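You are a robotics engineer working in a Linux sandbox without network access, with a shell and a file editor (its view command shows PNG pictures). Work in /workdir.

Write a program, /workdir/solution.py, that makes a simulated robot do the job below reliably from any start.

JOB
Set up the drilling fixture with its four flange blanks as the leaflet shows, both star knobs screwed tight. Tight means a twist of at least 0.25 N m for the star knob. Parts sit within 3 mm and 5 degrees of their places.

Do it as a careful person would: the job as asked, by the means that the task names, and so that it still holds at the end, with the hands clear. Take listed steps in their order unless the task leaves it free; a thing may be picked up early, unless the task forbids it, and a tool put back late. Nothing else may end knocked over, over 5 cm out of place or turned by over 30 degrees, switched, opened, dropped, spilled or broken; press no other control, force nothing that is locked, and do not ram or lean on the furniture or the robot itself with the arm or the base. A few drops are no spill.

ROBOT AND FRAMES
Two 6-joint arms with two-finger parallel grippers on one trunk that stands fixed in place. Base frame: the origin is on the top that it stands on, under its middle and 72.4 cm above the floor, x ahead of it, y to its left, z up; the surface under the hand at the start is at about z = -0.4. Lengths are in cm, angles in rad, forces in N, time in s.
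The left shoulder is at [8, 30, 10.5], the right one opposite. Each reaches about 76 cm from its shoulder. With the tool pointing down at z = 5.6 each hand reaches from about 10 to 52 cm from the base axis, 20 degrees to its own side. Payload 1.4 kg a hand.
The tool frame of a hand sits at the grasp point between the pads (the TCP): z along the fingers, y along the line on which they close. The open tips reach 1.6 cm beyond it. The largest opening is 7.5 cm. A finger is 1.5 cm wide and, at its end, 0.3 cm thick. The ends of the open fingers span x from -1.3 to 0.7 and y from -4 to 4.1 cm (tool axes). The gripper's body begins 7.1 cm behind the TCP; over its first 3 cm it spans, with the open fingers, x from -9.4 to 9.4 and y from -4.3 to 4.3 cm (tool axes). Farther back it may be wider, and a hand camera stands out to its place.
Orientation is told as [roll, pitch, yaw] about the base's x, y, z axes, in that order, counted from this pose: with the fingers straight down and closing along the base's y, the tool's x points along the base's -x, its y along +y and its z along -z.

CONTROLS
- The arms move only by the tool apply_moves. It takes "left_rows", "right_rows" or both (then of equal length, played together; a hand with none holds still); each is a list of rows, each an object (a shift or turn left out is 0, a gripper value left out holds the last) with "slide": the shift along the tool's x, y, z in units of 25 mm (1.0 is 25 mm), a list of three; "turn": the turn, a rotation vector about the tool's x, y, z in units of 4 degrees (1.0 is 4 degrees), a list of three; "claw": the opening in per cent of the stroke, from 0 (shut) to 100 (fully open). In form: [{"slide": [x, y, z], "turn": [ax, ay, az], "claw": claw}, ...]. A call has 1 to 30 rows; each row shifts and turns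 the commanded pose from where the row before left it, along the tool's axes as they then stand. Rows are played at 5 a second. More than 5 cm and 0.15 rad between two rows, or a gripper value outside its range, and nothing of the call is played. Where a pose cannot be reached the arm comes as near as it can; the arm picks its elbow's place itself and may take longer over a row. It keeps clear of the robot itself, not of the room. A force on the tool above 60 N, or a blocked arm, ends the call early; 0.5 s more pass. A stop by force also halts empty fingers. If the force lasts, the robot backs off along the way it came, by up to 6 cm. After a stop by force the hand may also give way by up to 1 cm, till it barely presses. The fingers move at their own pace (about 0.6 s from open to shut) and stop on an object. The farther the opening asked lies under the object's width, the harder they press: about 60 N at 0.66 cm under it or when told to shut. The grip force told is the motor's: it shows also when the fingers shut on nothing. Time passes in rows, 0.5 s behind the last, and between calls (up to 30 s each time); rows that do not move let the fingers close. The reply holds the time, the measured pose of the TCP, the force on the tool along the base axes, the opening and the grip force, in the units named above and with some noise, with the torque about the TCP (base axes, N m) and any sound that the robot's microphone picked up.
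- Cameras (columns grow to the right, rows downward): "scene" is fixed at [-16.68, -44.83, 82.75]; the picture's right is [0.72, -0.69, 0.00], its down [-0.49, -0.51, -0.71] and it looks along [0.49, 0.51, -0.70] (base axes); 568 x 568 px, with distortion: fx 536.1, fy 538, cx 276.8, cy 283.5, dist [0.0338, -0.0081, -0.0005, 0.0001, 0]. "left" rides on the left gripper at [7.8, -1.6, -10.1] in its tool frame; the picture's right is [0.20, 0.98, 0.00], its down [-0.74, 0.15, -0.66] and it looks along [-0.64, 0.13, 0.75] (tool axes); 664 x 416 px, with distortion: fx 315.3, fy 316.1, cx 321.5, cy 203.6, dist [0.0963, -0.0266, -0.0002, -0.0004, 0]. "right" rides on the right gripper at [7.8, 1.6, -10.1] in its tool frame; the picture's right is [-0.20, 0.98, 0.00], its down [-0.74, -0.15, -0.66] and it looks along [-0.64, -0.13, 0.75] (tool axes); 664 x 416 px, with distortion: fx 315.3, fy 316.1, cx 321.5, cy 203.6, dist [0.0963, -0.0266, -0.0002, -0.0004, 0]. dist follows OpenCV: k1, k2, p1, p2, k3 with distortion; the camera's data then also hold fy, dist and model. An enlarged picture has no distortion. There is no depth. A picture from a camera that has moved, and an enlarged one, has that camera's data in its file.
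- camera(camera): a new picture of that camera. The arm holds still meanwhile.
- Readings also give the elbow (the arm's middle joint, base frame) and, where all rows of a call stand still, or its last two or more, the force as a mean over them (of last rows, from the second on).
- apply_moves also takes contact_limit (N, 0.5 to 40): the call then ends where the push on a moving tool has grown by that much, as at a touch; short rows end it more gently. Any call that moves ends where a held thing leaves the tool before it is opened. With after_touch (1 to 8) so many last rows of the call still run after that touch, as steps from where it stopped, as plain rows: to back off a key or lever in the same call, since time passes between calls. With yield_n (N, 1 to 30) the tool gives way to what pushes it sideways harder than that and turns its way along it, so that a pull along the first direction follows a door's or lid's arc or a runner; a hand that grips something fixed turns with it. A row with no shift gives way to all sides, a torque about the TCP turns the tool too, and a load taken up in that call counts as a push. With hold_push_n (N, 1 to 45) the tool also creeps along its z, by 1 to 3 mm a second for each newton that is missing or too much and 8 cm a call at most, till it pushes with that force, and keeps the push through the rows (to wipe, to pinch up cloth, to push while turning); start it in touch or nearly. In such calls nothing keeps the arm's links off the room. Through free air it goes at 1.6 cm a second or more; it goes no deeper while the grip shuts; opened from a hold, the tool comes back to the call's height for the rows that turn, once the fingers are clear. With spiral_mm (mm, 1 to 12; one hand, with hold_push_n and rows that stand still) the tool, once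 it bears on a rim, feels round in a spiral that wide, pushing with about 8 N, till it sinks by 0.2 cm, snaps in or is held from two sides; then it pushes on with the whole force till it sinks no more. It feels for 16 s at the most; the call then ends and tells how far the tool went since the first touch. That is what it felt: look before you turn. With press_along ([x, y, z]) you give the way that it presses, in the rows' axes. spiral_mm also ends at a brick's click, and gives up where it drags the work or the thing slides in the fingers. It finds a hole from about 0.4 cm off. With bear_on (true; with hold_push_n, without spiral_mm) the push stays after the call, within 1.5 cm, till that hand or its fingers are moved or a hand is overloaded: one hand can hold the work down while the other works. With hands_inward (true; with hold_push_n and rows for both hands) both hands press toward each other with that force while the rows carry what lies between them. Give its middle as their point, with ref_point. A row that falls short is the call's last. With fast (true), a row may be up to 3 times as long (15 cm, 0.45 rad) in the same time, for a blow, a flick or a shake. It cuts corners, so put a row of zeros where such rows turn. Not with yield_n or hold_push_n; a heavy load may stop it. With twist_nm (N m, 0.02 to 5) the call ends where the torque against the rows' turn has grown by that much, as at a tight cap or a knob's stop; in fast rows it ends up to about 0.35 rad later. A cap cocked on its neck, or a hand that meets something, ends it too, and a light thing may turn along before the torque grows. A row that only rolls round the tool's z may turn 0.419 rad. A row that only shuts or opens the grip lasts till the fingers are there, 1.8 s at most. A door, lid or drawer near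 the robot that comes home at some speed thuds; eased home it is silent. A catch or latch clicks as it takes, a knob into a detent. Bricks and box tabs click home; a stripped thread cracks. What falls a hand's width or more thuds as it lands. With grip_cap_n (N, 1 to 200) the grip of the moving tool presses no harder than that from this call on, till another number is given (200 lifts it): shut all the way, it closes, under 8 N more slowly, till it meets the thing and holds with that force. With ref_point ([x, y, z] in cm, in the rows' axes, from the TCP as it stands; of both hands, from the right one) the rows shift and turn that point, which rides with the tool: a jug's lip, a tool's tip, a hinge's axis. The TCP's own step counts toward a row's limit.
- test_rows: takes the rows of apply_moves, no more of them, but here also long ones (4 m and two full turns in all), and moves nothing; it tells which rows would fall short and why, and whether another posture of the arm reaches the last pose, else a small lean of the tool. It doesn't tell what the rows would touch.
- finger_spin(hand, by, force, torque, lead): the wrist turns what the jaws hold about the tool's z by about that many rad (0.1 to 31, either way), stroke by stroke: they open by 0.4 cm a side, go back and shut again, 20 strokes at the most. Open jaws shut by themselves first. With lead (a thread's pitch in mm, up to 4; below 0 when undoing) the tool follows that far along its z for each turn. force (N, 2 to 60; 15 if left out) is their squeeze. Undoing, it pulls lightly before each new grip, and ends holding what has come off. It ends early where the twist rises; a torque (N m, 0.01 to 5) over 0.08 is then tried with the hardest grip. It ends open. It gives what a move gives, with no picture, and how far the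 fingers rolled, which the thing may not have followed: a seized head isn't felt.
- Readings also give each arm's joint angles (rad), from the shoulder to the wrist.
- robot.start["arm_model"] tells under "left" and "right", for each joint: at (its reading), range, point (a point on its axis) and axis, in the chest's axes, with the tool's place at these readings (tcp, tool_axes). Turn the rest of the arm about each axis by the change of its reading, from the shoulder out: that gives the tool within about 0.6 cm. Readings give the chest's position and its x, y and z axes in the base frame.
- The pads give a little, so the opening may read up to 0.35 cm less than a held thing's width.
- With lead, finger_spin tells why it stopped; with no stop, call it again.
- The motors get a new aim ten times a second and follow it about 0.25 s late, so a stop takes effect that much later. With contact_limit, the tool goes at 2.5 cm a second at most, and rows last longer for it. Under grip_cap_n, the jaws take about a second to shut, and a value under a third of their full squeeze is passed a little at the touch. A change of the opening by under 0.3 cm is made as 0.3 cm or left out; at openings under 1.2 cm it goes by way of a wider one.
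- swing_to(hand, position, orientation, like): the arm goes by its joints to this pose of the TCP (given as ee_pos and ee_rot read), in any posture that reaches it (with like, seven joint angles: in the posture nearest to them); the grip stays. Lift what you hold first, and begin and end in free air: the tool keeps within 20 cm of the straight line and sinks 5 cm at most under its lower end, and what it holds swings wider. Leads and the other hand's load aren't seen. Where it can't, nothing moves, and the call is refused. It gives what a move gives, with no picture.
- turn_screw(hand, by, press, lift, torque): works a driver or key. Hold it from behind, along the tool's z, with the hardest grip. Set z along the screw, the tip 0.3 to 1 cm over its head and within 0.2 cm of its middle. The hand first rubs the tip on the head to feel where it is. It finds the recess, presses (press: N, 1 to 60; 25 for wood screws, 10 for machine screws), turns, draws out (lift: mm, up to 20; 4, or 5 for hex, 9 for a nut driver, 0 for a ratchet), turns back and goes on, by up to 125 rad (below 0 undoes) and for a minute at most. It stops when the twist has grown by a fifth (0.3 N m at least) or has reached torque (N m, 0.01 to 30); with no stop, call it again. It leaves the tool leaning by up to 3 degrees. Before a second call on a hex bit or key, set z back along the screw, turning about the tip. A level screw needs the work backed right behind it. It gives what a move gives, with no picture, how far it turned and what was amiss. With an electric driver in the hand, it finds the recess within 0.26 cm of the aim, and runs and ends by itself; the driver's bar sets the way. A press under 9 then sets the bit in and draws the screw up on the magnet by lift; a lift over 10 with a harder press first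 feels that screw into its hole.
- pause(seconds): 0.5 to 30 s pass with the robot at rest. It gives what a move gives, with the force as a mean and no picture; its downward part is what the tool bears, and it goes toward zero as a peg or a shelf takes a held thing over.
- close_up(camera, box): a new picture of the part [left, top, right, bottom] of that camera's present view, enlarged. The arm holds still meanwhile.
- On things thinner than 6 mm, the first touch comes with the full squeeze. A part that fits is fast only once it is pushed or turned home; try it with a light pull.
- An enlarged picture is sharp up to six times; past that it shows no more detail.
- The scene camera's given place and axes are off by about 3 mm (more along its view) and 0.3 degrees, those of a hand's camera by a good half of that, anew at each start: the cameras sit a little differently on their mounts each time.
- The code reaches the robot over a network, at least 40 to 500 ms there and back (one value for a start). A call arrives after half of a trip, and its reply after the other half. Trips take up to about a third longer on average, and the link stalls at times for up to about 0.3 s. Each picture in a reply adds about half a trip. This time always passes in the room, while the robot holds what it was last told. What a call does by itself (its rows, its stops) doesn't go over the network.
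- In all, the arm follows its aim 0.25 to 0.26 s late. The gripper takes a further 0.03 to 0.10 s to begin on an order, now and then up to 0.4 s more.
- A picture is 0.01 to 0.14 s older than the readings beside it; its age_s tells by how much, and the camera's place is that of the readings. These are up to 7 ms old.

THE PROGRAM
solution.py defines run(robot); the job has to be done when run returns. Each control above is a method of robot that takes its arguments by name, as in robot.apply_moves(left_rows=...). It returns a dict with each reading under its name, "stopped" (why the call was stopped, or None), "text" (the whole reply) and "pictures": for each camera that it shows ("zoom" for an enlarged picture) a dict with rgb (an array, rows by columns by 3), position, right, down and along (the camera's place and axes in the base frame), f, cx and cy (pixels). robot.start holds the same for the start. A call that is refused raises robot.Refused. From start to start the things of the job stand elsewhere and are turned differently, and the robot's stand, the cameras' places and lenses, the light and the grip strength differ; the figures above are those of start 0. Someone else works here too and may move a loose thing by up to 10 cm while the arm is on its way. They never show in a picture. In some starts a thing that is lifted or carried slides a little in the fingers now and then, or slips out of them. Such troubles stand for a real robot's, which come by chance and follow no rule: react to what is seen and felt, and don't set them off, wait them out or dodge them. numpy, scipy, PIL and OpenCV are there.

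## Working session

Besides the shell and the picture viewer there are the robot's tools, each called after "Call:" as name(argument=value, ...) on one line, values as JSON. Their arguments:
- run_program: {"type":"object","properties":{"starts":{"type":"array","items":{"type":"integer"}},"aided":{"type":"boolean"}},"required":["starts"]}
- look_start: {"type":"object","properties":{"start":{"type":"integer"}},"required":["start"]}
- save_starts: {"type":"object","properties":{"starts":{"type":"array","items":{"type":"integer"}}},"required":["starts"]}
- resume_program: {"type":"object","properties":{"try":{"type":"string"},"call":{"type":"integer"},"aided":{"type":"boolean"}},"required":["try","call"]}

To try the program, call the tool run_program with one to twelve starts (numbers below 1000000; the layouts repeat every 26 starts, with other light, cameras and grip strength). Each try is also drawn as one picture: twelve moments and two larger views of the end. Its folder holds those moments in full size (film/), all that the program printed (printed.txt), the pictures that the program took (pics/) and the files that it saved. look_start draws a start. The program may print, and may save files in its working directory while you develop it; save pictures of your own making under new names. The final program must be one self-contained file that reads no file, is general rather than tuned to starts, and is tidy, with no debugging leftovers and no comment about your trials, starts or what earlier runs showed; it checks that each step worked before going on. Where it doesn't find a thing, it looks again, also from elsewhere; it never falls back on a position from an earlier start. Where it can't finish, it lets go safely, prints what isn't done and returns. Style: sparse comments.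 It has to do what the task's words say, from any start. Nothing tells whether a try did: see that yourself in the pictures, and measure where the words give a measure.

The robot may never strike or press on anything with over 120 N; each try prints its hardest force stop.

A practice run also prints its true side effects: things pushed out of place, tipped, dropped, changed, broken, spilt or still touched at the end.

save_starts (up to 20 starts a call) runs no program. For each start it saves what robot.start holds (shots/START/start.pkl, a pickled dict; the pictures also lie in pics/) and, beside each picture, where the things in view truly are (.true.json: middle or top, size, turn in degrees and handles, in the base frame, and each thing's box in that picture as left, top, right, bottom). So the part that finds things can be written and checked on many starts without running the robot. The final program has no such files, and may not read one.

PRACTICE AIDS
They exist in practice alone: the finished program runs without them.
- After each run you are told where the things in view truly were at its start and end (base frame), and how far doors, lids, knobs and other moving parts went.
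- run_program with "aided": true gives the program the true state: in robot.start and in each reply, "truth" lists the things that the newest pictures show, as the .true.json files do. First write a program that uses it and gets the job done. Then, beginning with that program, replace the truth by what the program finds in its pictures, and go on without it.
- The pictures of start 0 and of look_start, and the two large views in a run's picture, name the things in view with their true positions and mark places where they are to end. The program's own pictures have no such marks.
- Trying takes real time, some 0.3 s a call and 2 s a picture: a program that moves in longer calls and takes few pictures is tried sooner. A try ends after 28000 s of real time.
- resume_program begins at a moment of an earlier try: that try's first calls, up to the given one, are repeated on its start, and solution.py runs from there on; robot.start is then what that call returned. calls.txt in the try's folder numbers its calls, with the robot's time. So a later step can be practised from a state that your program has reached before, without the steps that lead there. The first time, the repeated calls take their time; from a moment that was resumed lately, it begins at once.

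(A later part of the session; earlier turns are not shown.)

Call:
run_program(starts=[313,314,315,316,317,318,319,320,321,322,323,324])

```text
start 313: the program ran to its end; ended at 1700 s after 785 calls; force stops 0; side effects: none; picture: runs/047_start313/film.png
truly, at the start (base frame, cm): locating pin middle [50.8, 28.0, 1.5], turned 96.0 degrees; flange blank middle [51.3, -16.4, 0.7], turned -105.0 degrees; locating pin middle [45.8, -4.5, 1.5], turned 137.0 degrees; flange blank middle [8.5, -14.0, 0.7], turned -7.0 degrees; locating pin middle [44.1, 7.5, 1.5], turned -89.0 degrees; flange blank middle [18.4, -34.7, 0.7], turned -153.0 degrees; flange blank middle [39.0, -43.7, 0.7], turned -36.0 degrees; tooling ball middle [21.9, -11.2, 0.7], turned 89.0 degrees; brass setting puck middle [14.6, 14.8, 1.6], turned -155.0 degrees; lift spring middle [15.9, 22.9, 1.2], turned -136.0 degrees; bridge clamp middle [30.1, -31.4, 0.6], turned 177.0 degrees; thick washer middle [18.4, -13.8, 0.0], turned -156.0 degrees; lift spring middle [11.9, -1.3, 1.2], turned -7.0 degrees; bridge clamp middle [52.0, -39.8, 0.7], turned -2.0 degrees; thick washer middle [47.3, 1.5, 0.0], turned 7.0 degrees; star knob middle [23.9, 10.6, 0.8], turned -121.0 degrees
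truly, at the end (base frame, cm): locating pin middle [38.5, -2.4, 2.3], turned 125.0 degrees; flange blank middle [31.1, -17.3, 3.9], turned -120.0 degrees; flange blank middle [29.6, -3.3, 3.9], turned -143.0 degrees; locating pin middle [31.1, -17.3, 2.3], turned -147.0 degrees; flange blank middle [40.1, -16.3, 3.9], turned -32.0 degrees; flange blank middle [38.5, -2.4, 3.9], turned 24.0 degrees; tooling ball middle [30.4, -10.3, 3.0], turned -73.0 degrees; brass setting puck middle [39.3, -9.3, 2.4], turned 166.0 degrees; lift spring middle [34.0, -2.8, 3.4], turned 169.0 degrees; bridge clamp middle [34.0, -2.8, 5.3], turned -174.0 degrees; thick washer middle [34.2, -2.8, 6.7], turned 159.0 degrees; lift spring middle [35.6, -16.7, 3.4], turned -50.0 degrees; bridge clamp middle [35.6, -16.7, 5.3], turned 6.0 degrees; thick washer middle [35.7, -16.7, 6.7], turned -55.0 degrees; star knob middle [35.6, -16.7, 8.3], turned 165.0 degrees; star knob middle [34.1, -2.8, 8.3], turned -137.0 degrees
A star knob is tight at 0.53 N m.
A star knob is tight at 0.57 N m.

start 314: the program ran to its end; ended at 1614 s after 860 calls; force stops 0; side effects: none; picture: runs/047_start314/film.png
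truly, at the start (base frame, cm): locating pin middle [41.7, 50.3, 1.7], turned 62.0 degrees; flange blank middle [15.0, -12.1, 0.9], turned 110.0 degrees; locating pin middle [24.4, 5.9, 1.7], turned -72.0 degrees; flange blank middle [33.4, -11.1, 0.9], turned -116.0 degrees; locating pin middle [36.2, 39.1, 1.7], turned -125.0 degrees; flange blank middle [15.3, 3.1, 0.9], turned 132.0 degrees; locating pin middle [40.9, 27.2, 1.7], turned 12.0 degrees; flange blank middle [19.4, -23.0, 0.9], turned -161.0 degrees; tooling ball middle [53.2, 20.1, 2.4], turned 165.0 degrees; brass setting puck middle [60.4, 47.1, 1.8], turned 78.0 degrees; lift spring middle [61.8, 24.9, 1.4], turned -42.0 degrees; bridge clamp middle [28.6, -37.2, 0.8], turned 143.0 degrees; thick washer middle [26.5, 20.1, 0.2], turned -35.0 degrees; lift spring middle [30.7, 43.7, 1.4], turned -48.0 degrees; bridge clamp middle [50.0, -5.8, 0.8], turned 88.0 degrees; thick washer middle [36.6, 52.1, 0.2], turned 79.0 degrees
truly, at the end (base frame, cm): locating pin middle [44.5, 13.3, 2.5], turned 46.0 degrees; flange blank middle [44.6, 13.3, 4.1], turned 128.0 degrees; flange blank middle [41.4, -0.2, 4.1], turned -127.0 degrees; locating pin middle [32.6, 1.7, 2.5], turned -155.0 degrees; flange blank middle [35.8, 15.4, 4.1], turned -169.0 degrees; locating pin middle [35.8, 15.3, 2.5], turned -4.0 degrees; flange blank middle [32.6, 1.7, 4.1], turned -146.0 degrees; tooling ball middle [34.2, 8.5, 3.2], turned 150.0 degrees; brass setting puck middle [43.0, 6.5, 2.6], turned 20.0 degrees; lift spring middle [40.2, 14.3, 3.6], turned -85.0 degrees; bridge clamp middle [37.1, 0.8, 5.6], turned 167.0 degrees; thick washer middle [37.1, 0.7, 6.9], turned -22.0 degrees; lift spring middle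 [37.0, 0.7, 3.6], turned -124.0 degrees; bridge clamp middle [40.3, 14.4, 5.6], turned 167.0 degrees; thick washer middle [40.2, 14.3, 6.9], turned 31.0 degrees; star knob middle [37.0, 0.7, 8.5], turned -102.0 degrees
A star knob is tight at 0.49 N m.
A star knob is tight at 0.56 N m.

start 315: the program ran to its end; ended at 1633 s after 927 calls; force stops 0; side effects: none; picture: runs/047_start315/film.png
truly, at the start (base frame, cm): locating pin middle [5.4, 13.5, 1.5], turned -35.0 degrees; flange blank middle [26.9, -47.3, 0.8], turned -8.0 degrees; flange blank middle [42.4, -55.3, 0.8], turned 156.0 degrees; locating pin middle [28.2, 8.4, 1.5], turned -77.0 degrees; flange blank middle [38.9, -44.6, 0.8], turned 6.0 degrees; locating pin middle [46.2, 27.5, 1.3], turned 96.0 degrees; flange blank middle [14.3, -24.1, 0.8], turned 118.0 degrees; tooling ball middle [40.0, 3.8, 2.3], turned -37.0 degrees; brass setting puck middle [21.4, -23.8, 1.0], turned -83.0 degrees; lift spring middle [27.1, 13.8, 1.3], turned 151.0 degrees; bridge clamp middle [55.9, -42.8, 1.2], turned 33.0 degrees; thick washer middle [35.2, 3.5, 0.1], turned 171.0 degrees; lift spring middle [16.9, -11.5, 1.3], turned 51.0 degrees; bridge clamp middle [49.4, -21.6, 0.6], turned 86.0 degrees; thick washer middle [25.0, 24.8, 0.1], turned 127.0 degrees; star knob middle [48.5, 19.3, 0.9], turned -38.0 degrees
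truly, at the end (base frame, cm): flange blank middle [38.3, -6.7, 4.0], turned 25.0 degrees; flange blank middle [31.4, -21.9, 4.0], turned 170.0 degrees; flange blank middle [40.3, -20.6, 4.0], turned 24.0 degrees; locating pin middle [38.3, -6.7, 2.3], turned 106.0 degrees; flange blank middle [29.3, -8.0, 4.0], turned -96.0 degrees; tooling ball middle [30.4, -14.9, 3.1], turned -36.0 degrees; brass setting puck middle [39.3, -13.6, 2.4], turned 14.0 degrees; lift spring middle [35.8, -21.2, 3.5], turned 107.0 degrees; bridge clamp middle [35.8, -21.2, 5.4], turned 8.0 degrees; thick washer middle [35.9, -21.2, 6.8], turned 156.0 degrees; lift spring middle [33.8, -7.3, 3.5], turned 5.0 degrees; bridge clamp middle [33.8, -7.3, 5.4], turned 8.0 degrees; thick washer middle [33.8, -7.4, 6.8], turned -166.0 degrees; star knob middle [33.8, -7.3, 8.4], turned -87.0 degrees; star knob middle [35.9, -21.2, 8.4], turned -115.0 degrees; clamp rest middle [51.1, -37.4, 0.3], turned -77.0 degrees
Trying again: the puck does not show between the fingers
Trying again: the right hand was held up (stopped in row 7 (right hand): the held thing left the tool; the commanded pose is now the measured one)
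Trying again: the right arm fell short (stopped in row 4 (right hand): the held thing left the tool; the commanded pose is now the measured one)
A star knob is tight at 0.57 N m.
A star knob is tight at 0.55 N m.

start 316: the program ran to its end; ended at 1446 s after 804 calls; force stops 0; side effects: none; picture: runs/047_start316/film.png
truly, at the start (base frame, cm): locating pin middle [50.6, 14.0, 1.2], turned 129.0 degrees; flange blank middle [49.6, -6.8, 0.5], turned 123.0 degrees; locating pin middle [29.5, 37.3, 1.2], turned -109.0 degrees; flange blank middle [23.6, -14.8, 0.5], turned 9.0 degrees; locating pin middle [24.9, 31.6, 1.2], turned 179.0 degrees; flange blank middle [17.1, -6.2, 0.5], turned -23.0 degrees; locating pin middle [18.4, 14.5, 1.2], turned -178.0 degrees; flange blank middle [32.2, -26.2, 0.5], turned -135.0 degrees; tooling ball middle [51.2, 23.9, 2.0], turned -177.0 degrees; brass setting puck middle [30.1, 22.8, 1.3], turned -96.0 degrees; lift spring middle [20.8, 43.3, 0.9], turned 134.0 degrees; bridge clamp middle [8.9, -2.9, 0.3], turned 77.0 degrees; thick washer middle [36.9, 48.7, -0.2], turned 163.0 degrees; lift spring middle [47.3, 5.5, 0.9], turned 33.0 degrees; bridge clamp middle [54.8, -20.9, 0.3], turned -24.0 degrees; thick washer middle [51.5, 28.7, -0.2], turned -79.0 degrees
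truly, at the end (base frame, cm): locating pin middle [29.9, 12.3, 2.0], turned 145.0 degrees; flange blank middle [29.7, -1.7, 3.7], turned 93.0 degrees; flange blank middle [29.9, 12.3, 3.7], turned 56.0 degrees; flange blank middle [38.9, 12.2, 3.7], turned 8.0 degrees; flange blank middle [38.7, -1.7, 3.7], turned -89.0 degrees; tooling ball middle [29.8, 5.3, 2.8], turned 137.0 degrees; brass setting puck middle [38.8, 5.2, 2.1], turned -113.0 degrees; lift spring middle [34.4, 12.3, 3.1], turned 60.0 degrees; bridge clamp middle [34.3, -1.7, 5.1], turned 0.0 degrees; thick washer middle [34.4, 12.3, 6.4], turned 130.0 degrees; lift spring middle [34.3, -1.7, 3.1], turned 17.0 degrees; bridge clamp middle [34.5, 12.3, 5.1], turned -1.0 degrees; thick washer middle [34.2, -1.8, 6.4], turned -77.0 degrees; star knob middle [34.4, 12.3, 8.0], turned -156.0 degrees; star knob middle [34.2, -1.7, 8.0], turned 100.0 degrees; locator stand middle [40.6, 34.2, 0.4], turned -91.0 degrees
A star knob is tight at 0.56 N m.
A star knob is tight at 0.55 N m.

start 317: the program ran to its end; ended at 1472 s after 767 calls; force stops 0; side effects: none; picture: runs/047_start317/film.png
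truly, at the start (base frame, cm): flange blank middle [4.0, -49.9, 0.7], turned 62.0 degrees; locating pin middle [36.7, 2.5, 1.1], turned -95.0 degrees; locating pin middle [48.0, -9.4, 1.4], turned -172.0 degrees; flange blank middle [23.0, -37.2, 0.7], turned -101.0 degrees; locating pin middle [27.5, 12.1, 1.1], turned 28.0 degrees; flange blank middle [46.9, -23.1, 0.7], turned 94.0 degrees; tooling ball middle [43.9, -1.5, 2.2], turned -162.0 degrees; brass setting puck middle [39.6, -27.6, 1.5], turned -83.0 degrees; lift spring middle [58.6, 5.6, 1.1], turned 117.0 degrees; bridge clamp middle [42.2, -55.0, 0.5], turned -154.0 degrees; thick washer middle [50.8, 1.5, 0.0], turned 127.0 degrees; lift spring middle [27.3, 7.2, 1.1], turned 7.0 degrees; bridge clamp middle [26.3, -58.8, 0.5], turned 21.0 degrees; thick washer middle [20.1, -0.9, 0.0], turned 29.0 degrees; star knob middle [27.1, 18.6, 0.8], turned 144.0 degrees; star knob middle [42.3, 30.6, 0.8], turned 22.0 degrees
truly, at the end (base frame, cm): flange blank middle [26.9, -7.2, 3.9], turned 153.0 degrees; flange blank middle [34.5, -22.0, 3.9], turned -54.0 degrees; flange blank middle [35.9, -8.2, 3.9], turned -41.0 degrees; flange blank middle [25.5, -21.2, 3.9], turned 48.0 degrees; tooling ball middle [26.2, -14.2, 3.0], turned -161.0 degrees; brass setting puck middle [35.2, -15.1, 2.3], turned -37.0 degrees; lift spring middle [31.4, -7.6, 3.3], turned 104.0 degrees; bridge clamp middle [29.9, -21.6, 5.3], turned 174.0 degrees; thick washer middle [31.5, -7.6, 6.6], turned 142.0 degrees; lift spring middle [30.0, -21.6, 3.3], turned -41.0 degrees; bridge clamp middle [31.4, -7.7, 5.3], turned -6.0 degrees; thick washer middle [30.0, -21.6, 6.6], turned -45.0 degrees; star knob middle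 [30.0, -21.6, 8.2], turned 67.0 degrees; star knob middle [31.4, -7.7, 8.2], turned -53.0 degrees; clamp rest middle [37.4, -42.5, 0.2], turned -96.0 degrees
A star knob is tight at 0.52 N m.
A star knob is tight at 0.52 N m.

start 318: the program ran to its end; ended at 1604 s after 831 calls; force stops 0; side effects: none; picture: runs/047_start318/film.png
truly, at the start (base frame, cm): locating pin middle [20.4, 6.6, 0.9], turned 147.0 degrees; flange blank middle [35.8, -58.0, 0.1], turned -91.0 degrees; locating pin middle [31.8, -5.4, 0.9], turned 130.0 degrees; flange blank middle [52.8, -30.4, 0.1], turned -69.0 degrees; locating pin middle [38.6, 25.5, 0.9], turned 32.0 degrees; flange blank middle [20.7, -35.2, 0.1], turned -131.0 degrees; locating pin middle [54.0, -15.8, 0.9], turned 46.0 degrees; flange blank middle [44.3, -47.7, 0.1], turned -63.0 degrees; tooling ball middle [57.2, -21.9, 1.6], turned -95.0 degrees; brass setting puck middle [46.0, 22.8, 1.0], turned 128.0 degrees; lift spring middle [23.8, -14.1, 0.6], turned -1.0 degrees; bridge clamp middle [70.1, -45.4, 0.0], turned 112.0 degrees; thick washer middle [27.3, -18.4, -0.6], turned -153.0 degrees; lift spring middle [47.8, -1.8, 0.6], turned 97.0 degrees; bridge clamp middle [34.1, -39.8, 0.0], turned -97.0 degrees; thick washer middle [27.9, 15.8, -0.6], turned 62.0 degrees
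truly, at the end (base frame, cm): flange blank middle [42.6, -10.5, 3.3], turned -2.0 degrees; flange blank middle [45.8, -24.1, 3.3], turned -67.0 degrees; locating pin middle [33.8, -12.6, 1.7], turned 47.0 degrees; flange blank middle [33.7, -12.6, 3.3], turned -42.0 degrees; flange blank middle [37.1, -26.2, 3.3], turned -33.0 degrees; tooling ball middle [35.4, -19.4, 2.4], turned -82.0 degrees; brass setting puck middle [61.0, -18.6, 0.3], turned -122.0 degrees; lift spring middle [41.4, -25.1, 2.8], turned -47.0 degrees; bridge clamp middle [38.1, -11.5, 4.8], turned 13.0 degrees; thick washer middle [41.5, -25.2, 6.1], turned -170.0 degrees; lift spring middle [38.2, -11.5, 2.8], turned 74.0 degrees; bridge clamp middle [41.5, -25.2, 4.8], turned 13.0 degrees; thick washer middle [38.2, -11.5, 6.1], turned 31.0 degrees; star knob middle [41.4, -25.2, 7.7], turned -38.0 degrees; star knob middle [38.2, -11.5, 7.7], turned 158.0 degrees; clamp rest middle [55.3, -42.4, -0.4], turned -77.0 degrees
Trying again: the left hand was held up (stopped in row 6 (left hand): the held thing left the tool; the commanded pose is now the measured one)
Trying again: the clamp has slipped out
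Trying again: the right arm fell short (stopped in row 12 (right hand): the held thing left the tool; the commanded pose is now the measured one)
A star knob is tight at 0.62 N m.
A star knob is tight at 0.58 N m.

start 319: the program ran to its end; ended at 1606 s after 841 calls; force stops 0; side effects: none; picture: runs/047_start319/film.png
truly, at the start (base frame, cm): locating pin middle [46.9, 4.9, 1.3], turned 91.0 degrees; flange blank middle [20.1, -14.2, 0.9], turned -112.0 degrees; locating pin middle [25.1, 16.3, 1.6], turned -9.0 degrees; flange blank middle [24.5, -37.0, 0.9], turned 116.0 degrees; locating pin middle [24.4, 8.3, 1.4], turned -122.0 degrees; flange blank middle [52.2, -19.8, 0.9], turned 11.0 degrees; locating pin middle [47.7, 0.8, 1.6], turned 61.0 degrees; flange blank middle [36.6, -40.5, 0.9], turned 176.0 degrees; tooling ball middle [9.6, 11.4, 2.4], turned -111.0 degrees; brass setting puck middle [44.6, 37.0, 1.7], turned 102.0 degrees; lift spring middle [11.5, 16.1, 1.3], turned 61.0 degrees; bridge clamp middle [27.7, -28.3, 0.7], turned -8.0 degrees; thick washer middle [30.5, 19.7, 0.2], turned -35.0 degrees; lift spring middle [21.0, 26.4, 1.3], turned 143.0 degrees; bridge clamp middle [31.0, -49.7, 0.7], turned -90.0 degrees; thick washer middle [54.0, -8.8, 0.2], turned 72.0 degrees
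truly, at the end (base frame, cm): flange blank middle [32.7, -18.6, 4.1], turned -173.0 degrees; flange blank middle [40.8, -4.1, 4.1], turned 177.0 degrees; flange blank middle [31.9, -4.6, 4.1], turned -5.0 degrees; flange blank middle [41.7, -18.0, 4.1], turned -124.0 degrees; tooling ball middle [32.3, -11.6, 3.2], turned -171.0 degrees; brass setting puck middle [41.3, -11.0, 2.5], turned 41.0 degrees; lift spring middle [37.3, -18.2, 3.5], turned -23.0 degrees; bridge clamp middle [36.3, -4.3, 5.5], turned 4.0 degrees; thick washer middle [36.3, -4.3, 6.8], turned -19.0 degrees; lift spring middle [36.4, -4.3, 3.5], turned 161.0 degrees; bridge clamp middle [37.2, -18.3, 5.5], turned 4.0 degrees; thick washer middle [37.2, -18.3, 6.8], turned 56.0 degrees; star knob middle [37.2, -18.3, 8.4], turned 71.0 degrees; star knob middle [36.4, -4.3, 8.4], turned 98.0 degrees; locator stand middle [43.6, 16.3, 0.8], turned -84.0 degrees
Trying again: the pin is not where it was
Trying again: the pin is not where it was
Trying again: the right hand does not get there
Trying again: the left hand does not get there
A star knob is tight at 0.53 N m.
A star knob is tight at 0.53 N m.

start 320: the program ran to its end; ended at 1389 s after 819 calls; force stops 0; side effects: fx stand was pushed out of place; picture: runs/047_start320/film.png
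truly, at the start (base frame, cm): locating pin middle [31.2, 53.8, 1.8], turned 167.0 degrees; flange blank middle [17.0, 17.2, 1.0], turned 21.0 degrees; locating pin middle [38.9, 41.3, 1.8], turned 109.0 degrees; flange blank middle [15.3, -18.0, 1.0], turned -106.0 degrees; locating pin middle [38.1, 26.7, 1.8], turned -59.0 degrees; flange blank middle [22.7, -9.5, 1.0], turned -173.0 degrees; locating pin middle [36.0, 34.4, 1.5], turned -159.0 degrees; flange blank middle [5.3, -15.9, 1.0], turned 42.0 degrees; tooling ball middle [52.6, 10.5, 2.5], turned 83.0 degrees; brass setting puck middle [51.0, 50.9, 1.9], turned -43.0 degrees; lift spring middle [23.3, 36.2, 1.5], turned 80.0 degrees; bridge clamp middle [10.7, -1.9, 0.9], turned 106.0 degrees; thick washer middle [58.6, 38.8, 0.3], turned -143.0 degrees; lift spring middle [48.9, 7.2, 1.5], turned -19.0 degrees; bridge clamp middle [23.3, -28.0, 0.9], turned -36.0 degrees; thick washer middle [36.4, 47.7, 0.3], turned 20.0 degrees
truly, at the end (base frame, cm): locating pin middle [31.9, 17.8, 2.6], turned 43.0 degrees; flange blank middle [31.9, 17.8, 4.2], turned 5.0 degrees; locating pin middle [40.6, 15.5, 2.6], turned 94.0 degrees; flange blank middle [37.0, 1.9, 4.2], turned -78.0 degrees; flange blank middle [40.6, 15.5, 4.2], turned -99.0 degrees; flange blank middle [28.3, 4.3, 4.2], turned 131.0 degrees; tooling ball middle [30.1, 11.0, 3.3], turned 67.0 degrees; brass setting puck middle [38.8, 8.7, 2.7], turned -102.0 degrees; lift spring middle [36.2, 16.7, 3.7], turned 79.0 degrees; bridge clamp middle [36.3, 16.7, 5.7], turned 165.0 degrees; thick washer middle [32.6, 3.1, 7.0], turned 171.0 degrees; lift spring middle [32.6, 3.1, 3.7], turned -36.0 degrees; bridge clamp middle [32.6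, 3.1, 5.7], turned -15.0 degrees; thick washer middle [36.3, 16.7, 7.0], turned -25.0 degrees; star knob middle [32.7, 3.1, 8.6], turned 95.0 degrees; star knob middle [36.3, 16.7, 8.6], turned -57.0 degrees
Trying again: the pin is not where it was
A star knob is tight at 0.60 N m.
A star knob is tight at 0.57 N m.

start 321: the program ran to its end; ended at 1651 s after 868 calls; force stops 0; side effects: none; picture: runs/047_start321/film.png
truly, at the start (base frame, cm): locating pin middle [31.5, 26.1, 1.0], turned -24.0 degrees; flange blank middle [-1.1, -17.9, 0.2], turned 28.0 degrees; locating pin middle [36.3, 34.5, 1.0], turned 68.0 degrees; flange blank middle [17.3, -18.1, 0.2], turned -27.0 degrees; locating pin middle [43.0, 56.0, 1.0], turned -1.0 degrees; flange blank middle [21.6, 22.3, 0.2], turned -30.0 degrees; locating pin middle [51.9, 16.6, 1.0], turned -123.0 degrees; flange blank middle [15.0, -7.8, 0.2], turned -45.0 degrees; tooling ball middle [57.8, 20.8, 1.7], turned 55.0 degrees; brass setting puck middle [36.2, 27.4, 0.4], turned -105.0 degrees; bridge clamp middle [26.9, -33.5, 0.1], turned -119.0 degrees; thick washer middle [28.4, 45.4, -0.5], turned 14.0 degrees; lift spring middle [58.5, 27.3, 0.7], turned -39.0 degrees; bridge clamp middle [29.5, -19.7, 0.1], turned -112.0 degrees; thick washer middle [18.0, 2.2, -0.5], turned -86.0 degrees; star knob middle [21.0, 38.4, 0.3], turned 129.0 degrees
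truly, at the end (base frame, cm): flange blank middle [30.3, 0.3, 3.4], turned 26.0 degrees; locating pin middle [42.1, 12.1, 1.8], turned 81.0 degrees; flange blank middle [39.1, -1.6, 3.4], turned 3.0 degrees; locating pin middle [30.3, 0.3, 1.8], turned -50.0 degrees; flange blank middle [33.3, 13.9, 3.4], turned -62.0 degrees; locating pin middle [33.3, 13.9, 1.8], turned -124.0 degrees; flange blank middle [42.1, 12.1, 3.4], turned -29.0 degrees; tooling ball middle [31.8, 7.1, 2.5], turned 25.0 degrees; brass setting puck middle [40.6, 5.3, 1.9], turned 69.0 degrees; lift spring middle [37.6, 13.0, 2.9], turned -66.0 degrees; bridge clamp middle [34.7, -0.6, 4.9], turned 167.0 degrees; thick washer middle [34.7, -0.6, 6.2], turned -32.0 degrees; lift spring middle [34.7, -0.7, 2.9], turned -86.0 degrees; bridge clamp middle [37.7, 13.0, 4.9], turned -13.0 degrees; thick washer middle [37.7, 13.0, 6.2], turned -28.0 degrees; star knob middle [37.7, 13.1, 7.8], turned 109.0 degrees
Trying again: the left arm fell short (stopped in row 6 (left hand): the held thing left the tool; the commanded pose is now the measured one)
A star knob is tight at 0.59 N m.
A star knob is tight at 0.54 N m.

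start 322: the program ran to its end; ended at 1492 s after 801 calls; force stops 0; side effects: none; picture: runs/047_start322/film.png
truly, at the start (base frame, cm): locating pin middle [45.1, 27.8, 1.1], turned 103.0 degrees; flange blank middle [30.0, -37.8, 0.3], turned 22.0 degrees; locating pin middle [22.3, -9.7, 0.8], turned -20.0 degrees; flange blank middle [12.6, -47.0, 0.3], turned -146.0 degrees; locating pin middle [31.7, 4.6, 1.1], turned 103.0 degrees; flange blank middle [16.9, -12.5, 0.3], turned 95.0 degrees; locating pin middle [47.9, -1.5, 1.1], turned 170.0 degrees; flange blank middle [24.2, -21.8, 0.3], turned 7.0 degrees; tooling ball middle [11.0, 0.2, 1.8], turned -65.0 degrees; brass setting puck middle [36.9, 32.5, 1.2], turned -22.0 degrees; lift spring middle [17.8, 9.7, 0.8], turned -154.0 degrees; bridge clamp middle [51.7, -49.1, 0.2], turned 157.0 degrees; thick washer middle [21.9, -2.8, -0.4], turned 5.0 degrees; lift spring middle [15.6, -3.0, 0.8], turned 19.0 degrees; bridge clamp middle [37.4, -31.9, 0.2], turned -81.0 degrees; thick washer middle [49.8, -14.0, -0.4], turned 95.0 degrees
truly, at the end (base frame, cm): locating pin middle [30.4, -6.8, 1.9], turned -19.0 degrees; flange blank middle [39.2, -4.9, 3.5], turned 99.0 degrees; flange blank middle [42.1, -18.6, 3.5], turned -85.0 degrees; flange blank middle [30.4, -6.8, 3.5], turned 52.0 degrees; flange blank middle [33.3, -20.5, 3.5], turned -9.0 degrees; tooling ball middle [31.8, -13.6, 2.6], turned -128.0 degrees; brass setting puck middle [40.7, -11.8, 2.0], turned -98.0 degrees; lift spring middle [37.7, -19.6, 3.0], turned 150.0 degrees; bridge clamp middle [37.7, -19.6, 5.0], turned -168.0 degrees; thick washer middle [37.6, -19.5, 6.3], turned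 -70.0 degrees; lift spring middle [34.8, -5.8, 3.0], turned -68.0 degrees; bridge clamp middle [34.9, -5.8, 5.0], turned 12.0 degrees; thick washer middle [34.8, -5.9, 6.3], turned 33.0 degrees; star knob middle [34.8, -5.8, 7.9], turned 90.0 degrees; star knob middle [37.7, -19.5, 7.9], turned 150.0 degrees; clamp rest middle [51.1, -37.1, -0.2], turned -78.0 degrees
Trying again: the pin cannot be set down as it is held
A star knob is tight at 0.56 N m.
A star knob is tight at 0.55 N m.

start 323: the program ran to its end; ended at 1750 s after 821 calls; force stops 0; side effects: none; picture: runs/047_start323/film.png
truly, at the start (base frame, cm): locating pin middle [21.6, 19.3, 1.3], turned -110.0 degrees; flange blank middle [24.7, -43.0, 0.5], turned 173.0 degrees; locating pin middle [48.3, -31.3, 1.3], turned -71.0 degrees; flange blank middle [32.1, -44.3, 0.5], turned -92.0 degrees; locating pin middle [49.4, 3.0, 1.3], turned -78.0 degrees; flange blank middle [15.4, -29.7, 0.5], turned -33.0 degrees; locating pin middle [23.2, -5.8, 1.3], turned 9.0 degrees; flange blank middle [18.7, -57.3, 0.5], turned -150.0 degrees; tooling ball middle [45.2, -24.5, 2.0], turned 41.0 degrees; brass setting puck middle [17.1, 12.5, 1.4], turned -54.0 degrees; lift spring middle [46.4, -18.1, 1.0], turned 35.0 degrees; bridge clamp middle [11.7, -51.0, 0.4], turned 87.0 degrees; thick washer middle [28.3, 4.8, -0.2], turned -92.0 degrees; lift spring middle [10.0, -16.3, 1.0], turned -50.0 degrees; bridge clamp middle [59.3, -55.8, 0.4], turned -113.0 degrees; thick washer middle [22.7, -35.8, -0.2], turned -134.0 degrees
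truly, at the end (base frame, cm): flange blank middle [37.4, -31.5, 3.7], turned 175.0 degrees; flange blank middle [28.4, -31.4, 3.7], turned -62.0 degrees; flange blank middle [28.5, -17.4, 3.7], turned 129.0 degrees; flange blank middle [37.6, -17.5, 3.7], turned -44.0 degrees; tooling ball middle [28.4, -24.5, 2.8], turned 39.0 degrees; brass setting puck middle [37.4, -24.5, 2.2], turned -116.0 degrees; lift spring middle [32.9, -31.5, 3.2], turned 20.0 degrees; bridge clamp middle [32.9, -31.5, 5.2], turned 180.0 degrees; thick washer middle [33.0, -31.5, 6.5], turned -155.0 degrees; lift spring middle [33.0, -17.5, 3.2], turned -6.0 degrees; bridge clamp middle [33.1, -17.4, 5.2], turned 179.0 degrees; thick washer middle [32.9, -17.4, 6.5], turned 135.0 degrees; star knob middle [32.9, -31.4, 8.1], turned -92.0 degrees; star knob middle [33.0, -17.4, 8.1], turned 31.0 degrees; clamp rest middle [42.3, -51.5, 0.0], turned -90.0 degrees
Trying again: the clamp does not show between the fingers
A star knob is tight at 0.58 N m.
A star knob is tight at 0.51 N m.

start 324: the program ran to its end; ended at 1531 s after 854 calls; force stops 0; side effects: none; picture: runs/047_start324/film.png
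truly, at the start (base frame, cm): locating pin middle [47.8, -3.6, 1.0], turned 80.0 degrees; flange blank middle [20.2, -10.5, 0.6], turned -34.0 degrees; locating pin middle [41.5, 4.9, 1.3], turned 165.0 degrees; flange blank middle [31.7, -43.1, 0.6], turned 127.0 degrees; locating pin middle [5.1, -8.5, 1.3], turned -150.0 degrees; flange blank middle [23.7, -24.8, 0.6], turned -123.0 degrees; locating pin middle [48.5, 16.2, 1.3], turned -99.0 degrees; flange blank middle [50.1, -10.9, 0.6], turned 178.0 degrees; tooling ball middle [14.3, 5.5, 2.1], turned -118.0 degrees; brass setting puck middle [28.6, 6.8, 1.4], turned -152.0 degrees; lift spring middle [11.3, -16.6, 1.0], turned 51.0 degrees; bridge clamp middle [49.2, -31.0, 0.6], turned -46.0 degrees; thick washer middle [21.3, 9.4, -0.1], turned 169.0 degrees; lift spring middle [52.3, -1.5, 1.0], turned -7.0 degrees; bridge clamp middle [17.0, -46.2, 0.4], turned -158.0 degrees; thick washer middle [20.0, 17.9, -0.1], turned 90.0 degrees
truly, at the end (base frame, cm): flange blank middle [30.6, -5.9, 3.8], turned -94.0 degrees; flange blank middle [39.5, -5.5, 3.8], turned -163.0 degrees; flange blank middle [40.3, -19.4, 3.8], turned -96.0 degrees; locating pin middle [30.6, -5.9, 2.1], turned 123.0 degrees; flange blank middle [31.4, -19.9, 3.8], turned 147.0 degrees; tooling ball middle [31.0, -12.9, 2.9], turned -176.0 degrees; brass setting puck middle [40.0, -12.4, 2.2], turned 179.0 degrees; lift spring middle [35.1, -5.6, 3.2], turned 95.0 degrees; bridge clamp middle [35.0, -5.7, 5.2], turned 3.0 degrees; thick washer middle [35.1, -5.7, 6.6], turned 95.0 degrees; lift spring middle [35.9, -19.7, 3.2], turned -14.0 degrees; bridge clamp middle [35.9, -19.7, 5.2], turned -177.0 degrees; thick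 washer middle [35.9, -19.6, 6.6], turned 14.0 degrees; star knob middle [35.9, -19.6, 8.2], turned 156.0 degrees; star knob middle [35.1, -5.7, 8.2], turned 143.0 degrees; clamp rest middle [44.9, -38.9, 0.1], turned -84.0 degrees
A star knob is tight at 0.66 N m.
A star knob is tight at 0.54 N m.
```

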